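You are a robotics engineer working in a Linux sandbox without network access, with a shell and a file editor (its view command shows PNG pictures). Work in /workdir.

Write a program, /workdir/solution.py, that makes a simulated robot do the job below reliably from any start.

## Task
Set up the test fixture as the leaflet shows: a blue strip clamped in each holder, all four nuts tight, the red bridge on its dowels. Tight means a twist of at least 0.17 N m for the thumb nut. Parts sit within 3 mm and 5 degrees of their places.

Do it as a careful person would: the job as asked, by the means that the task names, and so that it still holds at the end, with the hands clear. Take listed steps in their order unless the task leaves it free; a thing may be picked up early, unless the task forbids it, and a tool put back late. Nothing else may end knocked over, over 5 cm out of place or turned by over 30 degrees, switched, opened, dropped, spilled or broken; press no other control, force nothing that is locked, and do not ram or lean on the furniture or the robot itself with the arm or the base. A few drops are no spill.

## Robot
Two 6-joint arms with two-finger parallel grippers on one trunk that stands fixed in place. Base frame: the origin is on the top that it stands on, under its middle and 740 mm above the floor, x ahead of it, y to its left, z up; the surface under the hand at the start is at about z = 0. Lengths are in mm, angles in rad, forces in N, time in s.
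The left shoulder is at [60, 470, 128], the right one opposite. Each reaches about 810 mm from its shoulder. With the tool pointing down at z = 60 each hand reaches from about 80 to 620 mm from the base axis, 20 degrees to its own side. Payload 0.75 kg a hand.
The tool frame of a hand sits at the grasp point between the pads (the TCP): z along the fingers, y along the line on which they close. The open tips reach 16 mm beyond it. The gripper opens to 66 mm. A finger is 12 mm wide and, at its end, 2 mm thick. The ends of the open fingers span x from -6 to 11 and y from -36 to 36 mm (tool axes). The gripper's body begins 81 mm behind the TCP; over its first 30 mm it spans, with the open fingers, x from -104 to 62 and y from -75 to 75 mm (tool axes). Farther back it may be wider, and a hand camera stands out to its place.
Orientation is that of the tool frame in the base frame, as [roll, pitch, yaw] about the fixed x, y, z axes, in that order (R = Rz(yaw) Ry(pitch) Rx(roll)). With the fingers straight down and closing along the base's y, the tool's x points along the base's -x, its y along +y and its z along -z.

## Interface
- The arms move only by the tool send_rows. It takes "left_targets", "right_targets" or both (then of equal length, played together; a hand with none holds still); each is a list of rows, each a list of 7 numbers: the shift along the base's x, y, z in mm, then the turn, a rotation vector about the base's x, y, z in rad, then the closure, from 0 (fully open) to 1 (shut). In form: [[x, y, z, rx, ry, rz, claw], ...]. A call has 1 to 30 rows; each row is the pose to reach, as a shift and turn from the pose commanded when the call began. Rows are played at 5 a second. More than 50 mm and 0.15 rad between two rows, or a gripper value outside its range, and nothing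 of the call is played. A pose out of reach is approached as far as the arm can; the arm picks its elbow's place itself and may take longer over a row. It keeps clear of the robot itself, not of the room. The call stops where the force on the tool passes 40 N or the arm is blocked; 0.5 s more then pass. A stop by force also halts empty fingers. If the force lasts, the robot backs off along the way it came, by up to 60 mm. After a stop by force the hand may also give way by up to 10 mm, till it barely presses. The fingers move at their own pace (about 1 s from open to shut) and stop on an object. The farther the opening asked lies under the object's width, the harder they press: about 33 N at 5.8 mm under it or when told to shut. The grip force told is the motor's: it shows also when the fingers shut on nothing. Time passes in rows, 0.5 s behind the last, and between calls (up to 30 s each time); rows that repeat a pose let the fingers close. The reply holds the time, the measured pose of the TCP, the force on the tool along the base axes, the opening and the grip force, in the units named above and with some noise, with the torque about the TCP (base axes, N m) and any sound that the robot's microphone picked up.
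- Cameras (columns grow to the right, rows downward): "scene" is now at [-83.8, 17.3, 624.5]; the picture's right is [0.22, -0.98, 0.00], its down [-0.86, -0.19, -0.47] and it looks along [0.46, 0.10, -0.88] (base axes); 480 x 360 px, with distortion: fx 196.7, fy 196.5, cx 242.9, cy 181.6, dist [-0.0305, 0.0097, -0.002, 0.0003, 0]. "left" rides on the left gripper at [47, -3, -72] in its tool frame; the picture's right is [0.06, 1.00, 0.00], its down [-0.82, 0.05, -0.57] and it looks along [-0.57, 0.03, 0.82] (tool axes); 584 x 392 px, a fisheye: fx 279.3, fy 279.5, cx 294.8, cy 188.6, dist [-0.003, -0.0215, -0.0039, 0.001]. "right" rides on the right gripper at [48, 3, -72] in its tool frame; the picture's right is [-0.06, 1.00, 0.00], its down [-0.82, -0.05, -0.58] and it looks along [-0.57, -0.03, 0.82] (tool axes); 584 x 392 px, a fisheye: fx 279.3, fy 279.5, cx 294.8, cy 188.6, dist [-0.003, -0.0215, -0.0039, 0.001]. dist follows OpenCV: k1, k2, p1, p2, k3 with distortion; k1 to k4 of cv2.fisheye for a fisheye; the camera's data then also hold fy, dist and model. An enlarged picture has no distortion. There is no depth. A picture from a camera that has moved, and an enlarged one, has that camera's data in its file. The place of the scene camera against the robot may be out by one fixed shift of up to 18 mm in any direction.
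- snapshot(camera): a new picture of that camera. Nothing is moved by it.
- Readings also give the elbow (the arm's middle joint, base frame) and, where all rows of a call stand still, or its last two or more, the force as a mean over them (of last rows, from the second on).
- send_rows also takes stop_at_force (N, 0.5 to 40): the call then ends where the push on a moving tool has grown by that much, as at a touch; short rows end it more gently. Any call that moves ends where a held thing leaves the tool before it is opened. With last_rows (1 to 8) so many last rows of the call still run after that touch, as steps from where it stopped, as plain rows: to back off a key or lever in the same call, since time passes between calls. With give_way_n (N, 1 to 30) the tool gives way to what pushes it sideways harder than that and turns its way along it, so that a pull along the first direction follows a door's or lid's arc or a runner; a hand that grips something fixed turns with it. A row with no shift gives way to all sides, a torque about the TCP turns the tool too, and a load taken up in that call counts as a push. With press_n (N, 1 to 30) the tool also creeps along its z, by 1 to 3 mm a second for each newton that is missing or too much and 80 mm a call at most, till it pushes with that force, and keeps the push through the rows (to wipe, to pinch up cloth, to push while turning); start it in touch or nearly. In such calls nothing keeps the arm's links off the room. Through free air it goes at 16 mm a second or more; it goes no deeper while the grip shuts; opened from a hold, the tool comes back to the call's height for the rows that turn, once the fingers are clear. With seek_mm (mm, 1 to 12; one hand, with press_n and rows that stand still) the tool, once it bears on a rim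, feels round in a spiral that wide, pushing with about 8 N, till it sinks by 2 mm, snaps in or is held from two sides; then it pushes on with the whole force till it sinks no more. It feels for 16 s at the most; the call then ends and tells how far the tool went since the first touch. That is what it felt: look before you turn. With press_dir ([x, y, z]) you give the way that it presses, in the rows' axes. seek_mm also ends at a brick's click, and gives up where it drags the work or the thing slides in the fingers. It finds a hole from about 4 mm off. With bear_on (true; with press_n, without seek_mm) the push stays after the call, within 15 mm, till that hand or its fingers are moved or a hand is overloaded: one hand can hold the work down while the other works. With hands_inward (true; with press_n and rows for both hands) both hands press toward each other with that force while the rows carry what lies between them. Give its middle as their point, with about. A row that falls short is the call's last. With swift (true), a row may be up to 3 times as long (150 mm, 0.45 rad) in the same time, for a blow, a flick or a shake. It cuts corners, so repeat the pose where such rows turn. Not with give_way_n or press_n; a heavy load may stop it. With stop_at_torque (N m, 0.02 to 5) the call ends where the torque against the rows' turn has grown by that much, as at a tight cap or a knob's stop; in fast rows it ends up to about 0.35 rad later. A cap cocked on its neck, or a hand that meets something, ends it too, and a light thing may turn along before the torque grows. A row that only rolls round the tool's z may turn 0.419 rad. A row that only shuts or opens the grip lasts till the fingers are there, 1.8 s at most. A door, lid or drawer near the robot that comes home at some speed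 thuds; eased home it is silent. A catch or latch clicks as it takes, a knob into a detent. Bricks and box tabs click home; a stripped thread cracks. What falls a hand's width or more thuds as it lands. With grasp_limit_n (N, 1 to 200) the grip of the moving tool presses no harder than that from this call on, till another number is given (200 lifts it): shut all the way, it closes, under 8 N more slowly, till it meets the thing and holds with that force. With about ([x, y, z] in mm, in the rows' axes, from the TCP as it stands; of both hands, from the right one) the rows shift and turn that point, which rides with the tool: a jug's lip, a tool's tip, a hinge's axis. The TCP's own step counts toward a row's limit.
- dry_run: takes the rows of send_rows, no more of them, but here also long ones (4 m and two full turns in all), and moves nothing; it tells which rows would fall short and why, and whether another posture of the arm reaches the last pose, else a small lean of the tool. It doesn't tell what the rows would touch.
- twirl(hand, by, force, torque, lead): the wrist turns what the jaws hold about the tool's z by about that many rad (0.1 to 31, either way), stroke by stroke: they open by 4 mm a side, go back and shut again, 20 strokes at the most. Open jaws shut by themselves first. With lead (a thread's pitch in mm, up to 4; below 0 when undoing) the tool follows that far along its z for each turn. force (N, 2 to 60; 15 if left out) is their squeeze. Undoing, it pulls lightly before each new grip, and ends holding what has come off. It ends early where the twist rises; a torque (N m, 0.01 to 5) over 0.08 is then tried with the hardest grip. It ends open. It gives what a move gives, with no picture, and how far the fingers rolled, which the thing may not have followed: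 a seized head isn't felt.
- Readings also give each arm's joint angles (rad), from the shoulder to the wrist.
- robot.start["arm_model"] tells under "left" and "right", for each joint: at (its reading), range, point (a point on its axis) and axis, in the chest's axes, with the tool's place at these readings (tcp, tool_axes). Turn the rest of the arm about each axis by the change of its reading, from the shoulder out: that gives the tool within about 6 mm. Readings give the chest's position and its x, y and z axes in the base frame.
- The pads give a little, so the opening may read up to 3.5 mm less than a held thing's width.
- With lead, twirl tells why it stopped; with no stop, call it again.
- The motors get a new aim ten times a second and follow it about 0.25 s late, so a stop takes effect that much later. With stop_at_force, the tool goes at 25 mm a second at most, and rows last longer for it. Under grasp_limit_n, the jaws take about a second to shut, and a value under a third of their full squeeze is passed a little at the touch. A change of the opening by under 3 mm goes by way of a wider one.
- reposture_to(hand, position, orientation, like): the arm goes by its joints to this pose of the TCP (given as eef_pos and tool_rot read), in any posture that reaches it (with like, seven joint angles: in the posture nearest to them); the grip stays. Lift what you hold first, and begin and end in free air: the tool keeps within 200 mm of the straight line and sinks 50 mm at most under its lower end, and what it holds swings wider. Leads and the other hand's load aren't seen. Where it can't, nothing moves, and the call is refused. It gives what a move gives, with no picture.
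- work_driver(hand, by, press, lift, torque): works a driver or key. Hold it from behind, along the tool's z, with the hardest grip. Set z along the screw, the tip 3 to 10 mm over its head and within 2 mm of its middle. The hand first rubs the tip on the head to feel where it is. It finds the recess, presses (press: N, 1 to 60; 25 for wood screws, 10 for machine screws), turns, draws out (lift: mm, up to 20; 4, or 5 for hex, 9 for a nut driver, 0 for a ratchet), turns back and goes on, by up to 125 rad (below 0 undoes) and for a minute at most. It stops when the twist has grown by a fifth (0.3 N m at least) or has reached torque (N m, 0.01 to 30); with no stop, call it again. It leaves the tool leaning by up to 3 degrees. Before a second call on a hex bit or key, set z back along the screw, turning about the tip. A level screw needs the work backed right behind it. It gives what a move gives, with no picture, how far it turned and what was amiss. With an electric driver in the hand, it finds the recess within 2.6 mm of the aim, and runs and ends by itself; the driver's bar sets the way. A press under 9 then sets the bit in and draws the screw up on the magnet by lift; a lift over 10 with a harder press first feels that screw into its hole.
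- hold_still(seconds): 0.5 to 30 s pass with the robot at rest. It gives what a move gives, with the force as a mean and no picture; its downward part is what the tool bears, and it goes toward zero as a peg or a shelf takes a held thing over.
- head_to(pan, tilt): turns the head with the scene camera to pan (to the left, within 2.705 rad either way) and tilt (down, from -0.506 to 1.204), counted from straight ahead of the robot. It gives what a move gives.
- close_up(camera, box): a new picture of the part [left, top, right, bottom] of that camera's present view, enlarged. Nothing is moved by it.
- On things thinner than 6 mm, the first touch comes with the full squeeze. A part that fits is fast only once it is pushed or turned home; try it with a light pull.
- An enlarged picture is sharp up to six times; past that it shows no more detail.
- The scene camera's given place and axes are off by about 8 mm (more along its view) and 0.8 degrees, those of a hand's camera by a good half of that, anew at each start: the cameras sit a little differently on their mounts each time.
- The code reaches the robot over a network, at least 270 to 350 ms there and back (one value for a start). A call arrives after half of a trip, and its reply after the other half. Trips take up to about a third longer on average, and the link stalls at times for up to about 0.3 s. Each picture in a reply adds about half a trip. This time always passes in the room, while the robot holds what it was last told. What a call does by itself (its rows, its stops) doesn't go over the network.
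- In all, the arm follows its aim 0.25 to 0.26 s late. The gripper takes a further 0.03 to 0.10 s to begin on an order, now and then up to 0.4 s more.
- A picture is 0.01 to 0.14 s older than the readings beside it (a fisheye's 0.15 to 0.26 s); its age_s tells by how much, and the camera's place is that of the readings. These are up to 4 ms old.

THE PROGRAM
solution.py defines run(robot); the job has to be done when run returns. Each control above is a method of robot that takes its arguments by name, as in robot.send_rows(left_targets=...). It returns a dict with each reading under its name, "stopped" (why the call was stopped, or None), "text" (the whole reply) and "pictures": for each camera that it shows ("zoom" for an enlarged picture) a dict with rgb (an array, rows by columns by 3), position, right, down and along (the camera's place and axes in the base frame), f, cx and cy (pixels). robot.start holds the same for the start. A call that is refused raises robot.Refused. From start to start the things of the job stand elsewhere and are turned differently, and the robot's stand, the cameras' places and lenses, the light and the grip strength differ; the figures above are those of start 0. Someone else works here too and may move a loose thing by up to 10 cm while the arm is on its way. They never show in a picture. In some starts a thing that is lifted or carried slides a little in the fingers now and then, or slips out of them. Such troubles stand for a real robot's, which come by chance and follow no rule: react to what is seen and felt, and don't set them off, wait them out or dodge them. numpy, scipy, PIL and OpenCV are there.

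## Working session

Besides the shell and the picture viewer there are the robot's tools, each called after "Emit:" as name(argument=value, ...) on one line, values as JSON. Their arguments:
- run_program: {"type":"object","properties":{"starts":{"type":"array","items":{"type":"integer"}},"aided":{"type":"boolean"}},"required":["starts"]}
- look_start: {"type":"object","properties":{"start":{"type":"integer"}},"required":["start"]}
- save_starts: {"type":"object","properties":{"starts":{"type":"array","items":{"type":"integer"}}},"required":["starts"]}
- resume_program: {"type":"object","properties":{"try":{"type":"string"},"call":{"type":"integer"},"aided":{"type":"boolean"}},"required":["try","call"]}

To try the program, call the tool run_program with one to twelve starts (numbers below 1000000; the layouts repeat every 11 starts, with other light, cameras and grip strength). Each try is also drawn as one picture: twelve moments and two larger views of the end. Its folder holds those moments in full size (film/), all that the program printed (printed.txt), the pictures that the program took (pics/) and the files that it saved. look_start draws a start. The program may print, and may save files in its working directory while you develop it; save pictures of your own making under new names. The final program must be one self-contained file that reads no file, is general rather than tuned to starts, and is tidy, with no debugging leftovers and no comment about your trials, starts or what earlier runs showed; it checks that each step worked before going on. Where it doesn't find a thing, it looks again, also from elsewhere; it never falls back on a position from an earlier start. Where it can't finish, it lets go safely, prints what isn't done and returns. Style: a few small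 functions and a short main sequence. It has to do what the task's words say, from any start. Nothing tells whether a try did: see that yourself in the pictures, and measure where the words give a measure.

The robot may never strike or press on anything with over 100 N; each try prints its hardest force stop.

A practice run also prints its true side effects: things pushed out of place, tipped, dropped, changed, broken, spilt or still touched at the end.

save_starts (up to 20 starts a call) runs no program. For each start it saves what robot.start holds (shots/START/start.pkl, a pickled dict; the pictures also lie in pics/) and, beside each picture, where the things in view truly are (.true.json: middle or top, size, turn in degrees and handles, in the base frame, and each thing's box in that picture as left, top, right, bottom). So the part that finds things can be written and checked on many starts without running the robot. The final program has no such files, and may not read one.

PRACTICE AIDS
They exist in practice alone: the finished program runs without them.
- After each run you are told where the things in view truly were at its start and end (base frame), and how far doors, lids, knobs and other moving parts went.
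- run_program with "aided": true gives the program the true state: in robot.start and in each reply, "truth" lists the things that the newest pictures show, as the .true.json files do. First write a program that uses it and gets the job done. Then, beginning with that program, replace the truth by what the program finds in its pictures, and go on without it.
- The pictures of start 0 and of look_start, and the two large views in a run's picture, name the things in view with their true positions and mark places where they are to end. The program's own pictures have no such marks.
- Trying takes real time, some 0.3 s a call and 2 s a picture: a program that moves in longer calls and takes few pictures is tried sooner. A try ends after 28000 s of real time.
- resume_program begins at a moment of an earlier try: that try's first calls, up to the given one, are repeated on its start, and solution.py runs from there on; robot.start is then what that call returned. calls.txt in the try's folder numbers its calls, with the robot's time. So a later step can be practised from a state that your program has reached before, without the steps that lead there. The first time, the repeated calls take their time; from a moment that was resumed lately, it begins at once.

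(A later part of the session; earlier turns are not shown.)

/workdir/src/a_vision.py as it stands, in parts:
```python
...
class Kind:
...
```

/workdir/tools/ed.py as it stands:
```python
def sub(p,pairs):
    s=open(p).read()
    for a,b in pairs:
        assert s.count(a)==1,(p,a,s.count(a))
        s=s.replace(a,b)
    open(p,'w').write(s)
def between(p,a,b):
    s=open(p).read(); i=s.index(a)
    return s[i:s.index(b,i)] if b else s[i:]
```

```bash
cd /workdir && sed -n 290,540p src/c_job.py; cat src/z_dev.py; cat tools/troubles.sh
```

```text
def see_held(bench, grasp):
    """Measures where the hand is, how the part sits in it and, for a strip, where its holder has settled."""
    arm, kind = grasp.arm, grasp.kind
    view = arm.look()
    arm.learn_place(view, bench, [(kind.solids, grasp.part())])
    firm, slid = (view.fit_part(kind, grasp.part(), cov) for cov in (doubt(2, .03), doubt(3, .12)))
    fit = slid if slid.score > firm.score + .08 else firm
    if fit.score < kind.least:
        raise Trouble(f"the {kind.name} does not sit in the hand as it was taken")
    grasp.held = inv(arm.true_pose()) @ facing(kind, fit.pose, yaw_of(grasp.part()))
    if kind is STRIP:
        play, cover = doubt((1, 1, .1), (.001, .001, .015)), [(kind.solids, fit.pose), (PLATE.solids, bench.plate)]
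        grasp.seat = raised(view.fit_part(HOLDER, raised(grasp.seat, -RIB_TOP), play, cover).pose, RIB_TOP)


def carry(grasp, to, over):
    grasp.arm.travel(grasp.hand(to, over), height=112 + offset(grasp.hand(to), to)[2])


def place(bench, grasp):
    """Lowers the part onto its seat. If it comes down on a rim, it is lifted and aimed anew."""
    entry = grasp.kind.entry
    for _ in range(5):
        carry(grasp, grasp.seat, entry + 30)
        see_held(bench, grasp)
        grasp.arm.move(grasp.hand(grasp.seat, entry + 14), step=6)
        come_down(grasp, raised(grasp.seat, entry + 6), 1.5)
        see_held(bench, grasp)
        come_down(grasp, raised(grasp.seat, entry + 2), .6)
        if lower(grasp, grasp.seat, entry - 3) < entry / 2:
            return
    raise Trouble(f"the {grasp.kind.name} does not go down on its seat")


def put_back(grasp):
    """Returns what is still in the hand to where it was taken from."""
    if grasp.holds():
        with suppress(Trouble):
            carry(grasp, grasp.source, 20)
    if grasp.holds():
        lower(grasp, grasp.source, 0)


def release(grasp):
    grasp.arm.open_for(grasp.width)
    grasp.arm.move(raised(grasp.arm.true_pose(), 55), step=8)


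@contextmanager
def holding(bench, grasp):
    try:
        pick(bench, grasp)
        yield
    except Trouble:
        put_back(grasp)
        raise
    finally:
        release(grasp)


def shift(bench, grasp, far=False):
    """Moves a part over the bench, so that it can then be taken properly."""
    with holding(bench, grasp):
        if far:
            carry(grasp, grasp.seat, 30)
        grasp.arm.move(grasp.hand(grasp.seat, 20), step=6)
        lower(grasp, grasp.seat, np.inf)


FULL_LEANS = (.6, -.8)  # beyond these the hand's body would meet what lies on the bench
BODY_MIDDLE, BODY_HALF = (-21, 0, -170), (88, 80, 100)  # of that body, in the tool frame


def free_spot(bench, arm):
    """The vacated place, and the yaw, at which the hand has the most room to lean both ways."""
    bodies = bench.fixture() + [(kind.solids, T) for kind in (NUT, BRIDGE) for T in bench.loose[kind]]
    points = np.vstack([apply(T, solid.samples[::3, :3]) for solids, T in bodies for solid in solids])
    hands = [leaning(*LYING.holds, lean) for lean in (*FULL_LEANS, 0)]

    def room(spot):
        return min((abs(apply(inv(spot @ hand), points) - BODY_MIDDLE) - BODY_HALF).max(1).min() for hand in hands)

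    places = [T for T in bench.vacated if norm(points[:, :2] - T[:2, 3], axis=1).min() > 45]
    spots = [upright(T[:3, 3], arm.heading(T) + yaw) for T in places for yaw in np.linspace(-1, 1, 7)]
    for spot in sorted(spots, key=room, reverse=True):
        if room(spot) > 0 and all(arm.reaches(spot @ hand, 12) for hand in hands):
            return spot
    raise Trouble("there is no room to turn a thumb nut over")


def quarter_turn(arm, lie, nut, spot):
    """The grasp that takes a nut with the hand leaning one way and sets it down leaning the other."""
    held, last = inv(leaning(*lie.holds, FULL_LEANS[0])), raised(spot, 4) @ leaning(*LYING.holds, FULL_LEANS[1])
    return Grasp(arm, lie, lie.holds[0].width, held, nut, last @ held)


def stand_up(bench, arm, near):
    """Brings a toppled nut to a free spot and rolls it over there until it stands."""
    nut, lie = sight(bench, arm, NUT, near)
    bench.survey(BRIDGE, 1)
    spot = free_spot(bench, bench.employ(arm))
    for _ in range(6):
        if lie is NUT:
            return
        nut = level(facing(lie, nut, yaw_of(spot)))
        in_line = apart(nut, spot) < 12 and abs(offset(nut, spot)[5]) < .2
        grasp = (quarter_turn if in_line else choose_grasp)(arm, lie, nut, spot)
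        if not grasp:
            raise Trouble(f"the {lie.name} is out of reach")
        shift(bench, grasp, far=not in_line)
        arm.move(raised(spot @ DOWN, 75))
        nut, lie = sight(bench, arm, NUT, spot)


def inspect(bench, arm, kind, seat):
    """The pose of the part at a seat, or None, and whether it sits right."""
    view = arm.look()
    arm.learn_place(view, bench, [(kind.solids, seat)])
    fit = view.fit_part(kind, seat, doubt(2, .03), bench.fixture())
    sideways, height = misfit(kind, fit.pose, seat)
    if fit.score < kind.least:
        return None, False
    slope = 2 * kind.span * abs(fit.pose[2, 0])
    return fit.pose, sideways < 2.8 and height < 3 and slope < kind.entry / 5.5


def install(bench, kind):
    part, seat = bench.next_pair(kind)
    grasps = (choose_grasp(bench.arm_for(part, other), kind, part, seat, bench.misses(part)) for other in (False, True))
    grasp = next(filter(None, grasps), None)
    bench.missed.append(part)
    if not grasp:
        raise Trouble(f"the {kind.name} is out of reach")
    if apart(grasp.seat, seat) > 1:
        shift(bench, grasp)
        raise Trouble(f"the {kind.name} cannot be taken as it lies")
    try:
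        with holding(bench, grasp):
            bench.missed.pop()
            place(bench, grasp)
    except Toppled:
        stand_up(bench, grasp.arm, grasp.source)
        raise
    except Trouble:
        if apart(grasp.part(), seat) > 20:  # else it may have fallen into its place
            raise
    part, seated = inspect(bench, grasp.arm, kind, seat)
    if not seated:
        bench.loose[kind] += [part] if part is not None else []
        raise Trouble(f"the {kind.name} does not sit in its place")
    bench.built[kind].append(seat)
    bench.vacated += [grasp.source] if kind is not STRIP else []


LONG_STROKE, SHORT_STROKE = 2.7, 1.08
FREE, TIGHT = .14, .17 + .07  # N m as read, that is with the wrist's friction


@contextmanager
def pinching(bench, arm, tight, stroke, ahead):
    """Pinches the nut on a stud, `ahead` along the tool's x, and gives the height that it has yet to go down."""
    middle = arm.sign * (stroke / 2 - 1.85)  # at a greater yaw the hand would meet the camera's mast
    nut = facing(NUT, raised(tight, NUT_RUN / 2), middle + stroke / 2)
    grasp = Grasp(arm, NUT, NUT.holds[0].width, inv(pose((ahead, 0, FINGERTIP + 6.5)) @ DOWN), nut, nut)
    arm.open_for(grasp.width)
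    arm.travel(grasp.hand(nut, 78))
    arm.reposture(grasp.hand(nut, 73))
    arm.move(grasp.hand(nut, 28), step=10)
    view = arm.look()
    arm.learn_place(view, bench, [(NUT.solids, nut)])
    fit = view.fit_part(NUT, nut, doubt((.5, .5, 4), .01), bench.fixture())
    if fit.score < NUT.least:
        raise Trouble("a thumb nut is not on its stud")
    nut = raised(nut, offset(fit.pose, nut)[2])
    try:
        arm.move(grasp.hand(nut, 12), step=6)
        take(grasp, nut)
        yield offset(nut, tight)[2]
    finally:
        release(grasp)


def run_down(bench, arm, tight):
    """Spins a nut that is still up, stroke by stroke, until it meets its disc."""
    with pinching(bench, arm, tight, LONG_STROKE, ahead=0) as height:
        start = arm.rolled()
        arm.send([arm.sway(0, 0, 3)])
        for _ in range(18):
            if height < 1.2 or arm.roll(0, start + LONG_STROKE, stop_at_torque=.13):
                return
            arm.roll(34, start)


def wring(bench, arm, tight):
    """Turns a nut on in small steps, as hard as the fingers can. Returns the twist that it has stood."""
    with pinching(bench, arm, tight, SHORT_STROKE, ahead=3):
        start, twists = arm.reading(), []
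        while len(twists) < 9 and apart(arm.reading(), start) < 5:
            arm.send([(0, 0, 0, *SHORT_STROKE / 9 * arm.roll_axis)] * 2)
            twists.append(-arm.read("wrist_torque") @ arm.roll_axis)
    return np.mean(sorted(twists)[-2:])


def tighten(bench, stud):
    """A nut counts as tight once it has stood the twist three times, as the readings are noisy."""
    tight = raised(bench.plate @ stud, -NUT_RUN)
    arm, stood = bench.arm_for(tight), 0
    bench.built[NUT] = [T for T in bench.built[NUT] if apart(T, tight) > 1]
    run_down(bench, arm, tight)
    for _ in range(8):
        twist = wring(bench, arm, tight)
        stood = stood + (twist > TIGHT) if twist > FREE else 0
        if stood == 3:
            break
    else:
        raise Trouble("a thumb nut does not get tight")
    if not inspect(bench, arm, NUT, tight)[1]:
        raise Trouble("a thumb nut is not down on its disc")
    bench.built[NUT].append(tight)


def persist(step, *arguments, tries=9):
    for _ in range(tries - 1):
        with suppress(Trouble):
            return step(*arguments)
    return step(*arguments)


def fitting(*kinds):
    return [(f"fit a {kind.name}", install, kind) for kind in kinds for _ in SEATS[kind]]


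def run(robot):
    bench = Bench(robot)
    todo = (fitting(HOLDER, STRIP, DISC, NUT)
            + [("tighten a thumb nut", tighten, stud) for stud in SEATS[NUT]]
            + fitting(BRIDGE))
    try:
        persist(bench.find_plate, tries=2)
        while todo:
            _, step, what = todo[0]
            persist(step, bench, what)
            todo.pop(0)
    except Trouble as trouble:
        print(f"Stopped: {trouble}. Not done:", ", ".join(name for name, *_ in todo))
    with suppress(Trouble):
        persist(bench.clear, tries=3)


# ---- development wrapper
import pickle as _pk, time as _time, sys as _sys
np.set_printoptions(precision=2, suppress=True, linewidth=200)
_run, _fit, _N, _LOG, _ARMS, _T = run, View.fit, [0], [], {}, [0]
_DEG = np.array([1, 1, 1, 57.3, 57.3, 57.3])
_ainit = Arm.__init__
def _ai(self, robot, side):
    _ainit(self, robot, side); _ARMS[side] = self
Arm.__init__ = _ai
def _tinit(self, *a):
    Exception.__init__(self, *a); print(f"TROUBLE #{_N[0]}", *a)
Trouble.__init__ = _tinit
def _dfit(self, bodies, guess, cov, cover=(), tint=None):
    f = _fit(self, bodies, guess, cov, cover, tint)
    name = next((k.name for k in (PLATE, HOLDER, STRIP, DISC, NUT, UPTURNED, LYING, BRIDGE) if k.solids is bodies[0][0]), "fingers")
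    who = _sys._getframe(2).f_code.co_name
    if who == "trial":
        who = "find"
        if name == "lying nut" and f.score < .45: return f
    print(f"      fit {who} {name} score {f.score:.2f} size {f.size:.0f} d", offset(f.pose, guess) * _DEG, "at", f.pose[:3, 3])
    if not hasattr(self, "_im"):
        self._im, self._k, self._n = cv2.resize(self.rgb[..., ::-1], None, fx=1.5, fy=1.5, interpolation=cv2.INTER_CUBIC), 0, _N[0]
    P = self.outline(bodies, f.pose, [*cover, *self.fingers])[:, :3]
    for u in np.round((self.pixels(f.pose, P) + .5) * 1.5 - .5).astype(int):
        self._im[u[1], u[0]] = [(0, 0, 255), (0, 255, 0), (255, 0, 255), (255, 255, 0)][self._k % 4]
    self._k += 1
    cv2.imwrite(f"fit_{self._n:04d}.jpg", self._im, [cv2.IMWRITE_JPEG_QUALITY, 93])
    _LOG.append(dict(call="fit", n=self._n, name=name, camera=self.camera.copy(), guess=guess, cov=cov, fit=vars(f), who=who))
    return f
View.fit = _dfit
def _state(b):
    return dict(camera=b.camera, plate=b.plate, at_work=b.at_work and b.at_work.side, missed=list(b.missed), vacated=list(b.vacated),
                built={k.name: list(v) for k, v in b.built.items()}, loose={k.name: list(v) for k, v in b.loose.items()},
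                arms=[{k: getattr(a, k) for k in ("opening", "roll_axis", "given_mount", "calibrated", "errors")} | dict(cov=a.cov.copy()) for a in b.arms])
def _wrap_step(f):
    def g(bench, what):
        print(f"===== #{_N[0]} t{_T[0]:.0f} {f.__name__}", what.name if isinstance(what, Kind) else what[:3, 3])
        _LOG.append(dict(call="state", n=_N[0], state=_state(bench)))
        return f(bench, what)
    return g
install, tighten = _wrap_step(install), _wrap_step(tighten)
def _wrap_motion(f):
    def g(grasp, *a):
        n = _N[0]; r = f(grasp, *a)
        print(f"  > {f.__name__} {_N[0] - n} calls", offset(grasp.part(), a[0] if a else grasp.seat) * _DEG)
        return r
    return g
_ident = Bench.identify
def _di(self, *a):
    f, lie = _ident(self, *a)
    if f.score > .4: print(f"    ident {lie.name} score {f.score:.2f} at", f.pose[:3, 3], round(57.3 * yaw_of(f.pose)))
    return f, lie
Bench.identify = _di
come_down, lower = map(_wrap_motion, (come_down, lower))
class _Spy:
    def __init__(s, r): s._r, s.start, s.Refused = r, r.start, r.Refused
    def __getattr__(s, name):
        def call(**k):
            r = getattr(s._r, name)(**k); _N[0] += 1; _T[0] = r.get("time", _T[0])
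            _LOG.append(dict(call=name, n=_N[0], args=k, reply=r))
            side = next((x for x in ("left", "right") if x + "_targets" in k or k.get("hand") == x), None)
            fr = _sys._getframe(1)
            while fr.f_code.co_name in ("command", "send"): fr = fr.f_back
            who = fr.f_code.co_name
            if name == "dry_run": print(f"  #{_N[0]} dry", r["text"][:200])
            elif side:
                a = _ARMS[side]; a.reply = r; T = a.true_pose()
                print(f"  #{_N[0]} t{r['time']:.0f} {who} {side[0]}", np.array(k.get(side + "_targets", [[0] * 3])[-1][:3]).round(1), "->", T[:3, 3].round(1), Rotation.from_matrix((T @ DOWN)[:3, :3]).as_euler("xyz", degrees=True).round(1), "F", r[side + "_contact_force"], r[side + "_wrist_torque"][2], "gap", r[side + "_finger_gap"], r["stopped"] or "", *[l for l in r["text"].split("\n") if not l.startswith(("left_", "right_", "left joints", "right joints", "chest", "head", "time", "stop"))])
            else: print(f"  #{_N[0]} {name} {k.get('camera')}")
            return r
        return call
def run(robot):
    try:
        _run(_Spy(robot))
    except Exception:
        import traceback; traceback.print_exc(file=_sys.stdout)
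    finally:
        _pk.dump(dict(start=robot.start, log=_LOG), open("log.pkl", "wb"))
        print("END", _N[0], "calls", _time.process_time(), "s cpu")
        print(" " * 2500)
#!/bin/bash
for r in "$@"; do echo "${r##*/}: $(grep -h 'TROUBLE\|Stopped\|Error' $r/printed.txt | sed -e 's/TROUBLE //' -e 's/stopped in row [0-9]* //' | cut -c1-50 | tr '\n' ';' | cut -c1-700)"; done
```

```bash
cd /workdir && grep -h "ident thumb nut" runs/025_*/printed.txt runs/028_*/printed.txt | awk '{print $5}' | sort -n | uniq -c | awk '{printf "%s:%s ", $2, $1}'; echo; grep -H "ident thumb nut score 0.[456]" runs/025_*/printed.txt runs/028_*/printed.txt | cut -c1-130 | head -50; df -h . | tail -1
```

```text
0.40:3 0.41:3 0.42:2 0.43:7 0.44:4 0.45:3 0.46:3 0.47:9 0.48:6 0.49:6 0.50:7 0.51:3 0.55:2 0.58:1 0.61:9 0.62:4 0.63:2 0.64:1 0.65:1 0.66:1 0.67:2 0.68:2 0.69:2 0.70:4 0.71:8 0.72:10 0.73:9 0.74:5 0.75:9 0.76:14 0.77:17 0.78:7 0.79:12 0.80:14 0.81:6 0.82:11 0.83:6 0.84:11 0.85:10 0.86:13 0.87:19 0.88:11 0.89:7 0.90:16 0.91:9 0.92:2 0.93:3 0.94:3 0.95:1 1.00:1 1.02:1 
runs/025_start81/printed.txt:    ident thumb nut score 0.48 at [-101.89  159.78    3.76] 0
runs/025_start81/printed.txt:    ident thumb nut score 0.69 at [  58.37 -204.36    4.23] 0
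runs/025_start85/printed.txt:    ident thumb nut score 0.69 at [59.57 58.32  4.24] 0
runs/025_start87/printed.txt:    ident thumb nut score 0.68 at [  51.67 -216.59    4.  ] 0
runs/025_start87/printed.txt:    ident thumb nut score 0.43 at [331.76 178.45   0.64] 0
runs/025_start89/printed.txt:    ident thumb nut score 0.62 at [55.09 61.53  3.91] 0
runs/025_start90/printed.txt:    ident thumb nut score 0.61 at [74.05 68.17  3.88] 0
runs/028_start102/printed.txt:    ident thumb nut score 0.50 at [356.44 123.98   4.68] 0
runs/028_start86/printed.txt:    ident thumb nut score 0.50 at [348.41 166.67   3.71] 0
runs/028_start86/printed.txt:    ident thumb nut score 0.68 at [  -6.33 -230.08    4.12] 0
runs/028_start93/printed.txt:    ident thumb nut score 0.51 at [-102.06  172.57    3.95] 0
runs/028_start93/printed.txt:    ident thumb nut score 0.45 at [303.64 -12.87   4.19] 0
runs/028_start98/printed.txt:    ident thumb nut score 0.50 at [347.47 204.3    3.69] 0
runs/028_start98/printed.txt:    ident thumb nut score 0.49 at [347.53 204.22   3.65] 0
runs/028_start98/printed.txt:    ident thumb nut score 0.61 at [ -65.69 -263.54    3.91] 0
runs/028_start98/printed.txt:    ident thumb nut score 0.48 at [345.18 196.22  -3.04] 0
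runs/028_start98/printed.txt:    ident thumb nut score 0.43 at [330.77 200.54  16.65] 0
runs/028_start98/printed.txt:    ident thumb nut score 0.48 at [307.82 208.45  46.88] 0
runs/028_start98/printed.txt:    ident thumb nut score 0.45 at [299.49 210.61  55.65] 0
runs/028_start98/printed.txt:    ident thumb nut score 0.63 at [96.6   9.88  2.23] 0
runs/028_start98/printed.txt:    ident thumb nut score 0.50 at [347.51 204.26   3.67] 0
runs/028_start98/printed.txt:    ident thumb nut score 0.61 at [ -65.69 -263.54    3.92] 0
runs/028_start98/printed.txt:    ident thumb nut score 0.48 at [346.31 194.76  -3.99] 0
runs/028_start98/printed.txt:    ident thumb nut score 0.43 at [330.69 199.44  17.05] 0
runs/028_start98/printed.txt:    ident thumb nut score 0.47 at [307.72 207.26  47.48] 0
runs/028_start98/printed.txt:    ident thumb nut score 0.46 at [109.61  84.09  64.14] 0
runs/028_start98/printed.txt:    ident thumb nut score 0.65 at [96.7   6.48  2.89] 0
runs/028_start98/printed.txt:    ident thumb nut score 0.42 at [93.05 14.7  16.91] 0
runs/028_start98/printed.txt:    ident thumb nut score 0.51 at [88.9  31.91 42.55] 0
runs/028_start98/printed.txt:    ident thumb nut score 0.50 at [347.54 204.22   3.65] 0
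runs/028_start98/printed.txt:    ident thumb nut score 0.61 at [ -65.68 -263.55    3.89] 0
runs/028_start98/printed.txt:    ident thumb nut score 0.47 at [344.22 196.36  -1.87] 0
runs/028_start98/printed.txt:    ident thumb nut score 0.43 at [330.68 200.47  16.72] 0
runs/028_start98/printed.txt:    ident thumb nut score 0.48 at [308.12 208.45  46.89] 0
runs/028_start98/printed.txt:    ident thumb nut score 0.63 at [95.95  5.69  2.72] 0
runs/028_start98/printed.txt:    ident thumb nut score 0.62 at [ 93.61 117.88   6.54] 0
runs/028_start98/printed.txt:    ident thumb nut score 0.47 at [85.75 38.16 46.28] 0
runs/028_start98/printed.txt:    ident thumb nut score 0.40 at [359.89 253.67  15.12] 0
runs/028_start98/printed.txt:    ident thumb nut score 0.55 at [ -61.57 -270.88   16.83] 0
runs/028_start98/printed.txt:    ident thumb nut score 0.49 at [347.54 204.23   3.67] 0
runs/028_start98/printed.txt:    ident thumb nut score 0.61 at [ -65.69 -263.55    3.9 ] 0
runs/028_start98/printed.txt:    ident thumb nut score 0.45 at [354.27 195.74  -0.36] 0
runs/028_start98/printed.txt:    ident thumb nut score 0.44 at [330.66 200.41  16.59] 0
runs/028_start98/printed.txt:    ident thumb nut score 0.48 at [307.48 208.39  47.1 ] 0
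runs/028_start98/printed.txt:    ident thumb nut score 0.46 at [299.3  210.5   55.75] 0
runs/028_start98/printed.txt:    ident thumb nut score 0.62 at [96.    4.96  2.37] 0
runs/028_start98/printed.txt:    ident thumb nut score 0.46 at [85.87 38.04 46.6 ] 0
runs/028_start98/printed.txt:    ident thumb nut score 0.47 at [295.4  202.42  39.78] 0
runs/028_start98/printed.txt:    ident thumb nut score 0.41 at [ 66.12 164.94  39.39] 0
runs/028_start98/printed.txt:    ident thumb nut score 0.44 at [ -60.23 -274.26   37.53] 0
/dev/vda        252G   16G   66G  20% /
```

```bash
cd /workdir && for w in "<genexpr>" inspect pinching; do echo $w; grep -h "fit $w thumb nut" runs/025_*/printed.txt runs/028_*/printed.txt | awk '{print $6}' | sort -n | uniq -c | awk '{printf "%s:%s ", $2, $1}' | cut -c1-300; echo; done; grep "ident thumb" runs/028_start93/printed.txt | head -8; grep "ident thumb" runs/025_start81/printed.txt | head -8
```

```text
<genexpr>
0.60:2 0.61:3 0.63:8 0.64:3 0.65:6 0.66:8 0.67:9 0.68:18 0.69:22 0.70:16 0.71:14 0.72:20 0.73:19 0.74:24 0.75:17 0.76:25 0.77:10 0.78:19 0.79:15 0.80:18 0.81:9 0.82:4 0.83:4 0.84:3 0.86:2 0.91:1 0.92:1 

inspect
0.63:1 0.64:1 0.66:3 0.67:1 0.68:2 0.69:2 0.70:4 0.71:9 0.72:7 0.73:4 0.74:6 0.75:9 0.76:6 0.77:5 0.78:13 0.79:10 0.80:7 0.81:10 0.82:6 0.83:8 0.84:10 0.85:10 0.86:6 0.87:4 0.88:1 0.89:1 0.94:1 

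pinching
0.62:1 0.64:5 0.65:5 0.66:8 0.67:7 0.68:18 0.69:13 0.70:22 0.71:22 0.72:23 0.73:22 0.74:21 0.75:18 0.76:19 0.77:25 0.78:25 0.79:11 0.80:12 0.81:13 0.82:5 0.83:5 0.84:2 0.85:6 0.86:4 0.87:3 0.88:3 0.89:1 0.90:1 

    ident thumb nut score 0.51 at [-102.06  172.57    3.95] 0
    ident thumb nut score 0.77 at [  43.99 -302.04    3.89] 0
    ident thumb nut score 0.72 at [  54.38 -182.16    3.41] 0
    ident thumb nut score 0.71 at [  49.08 -241.81    3.92] 0
    ident thumb nut score 0.75 at [  59.84 -122.35    2.81] 0
    ident thumb nut score 0.45 at [303.64 -12.87   4.19] 0
    ident thumb nut score 0.90 at [  59.17 -122.39    3.87] 0
    ident thumb nut score 0.87 at [  58.76 -122.41    4.27] 0
    ident thumb nut score 0.48 at [-101.89  159.78    3.76] 0
    ident thumb nut score 0.77 at [  49.94 -324.93    3.77] 0
    ident thumb nut score 0.72 at [  63.3 -144.7    3. ] 0
    ident thumb nut score 0.71 at [  54.13 -264.39    4.22] 0
    ident thumb nut score 0.69 at [  58.37 -204.36    4.23] 0
    ident thumb nut score 0.87 at [  62.39 -143.38    4.78] 0
    ident thumb nut score 0.87 at [  62.53 -142.72    4.14] 0
    ident thumb nut score 0.87 at [  57.77 -201.93    5.74] 0
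```

```bash
cd /workdir && PYTHONPATH=tools python3 -c "
from ed import sub
sub('src/a_vision.py',[('NUT = Kind(\"thumb nut\", top=15, round=True, entry=6, rests_at=4, holds=','NUT = Kind(\"thumb nut\", top=15, round=True, entry=6, rests_at=4, least=.53, holds=')])
" && ./build.sh && grep -n '^NUT = ' solution.py && cp -r src src_v7
```

```text
190:NUT = Kind("thumb nut", top=15, round=True, entry=6, rests_at=4, least=.53, holds=(Hold(24, (0, 0, 3.5)),),
```

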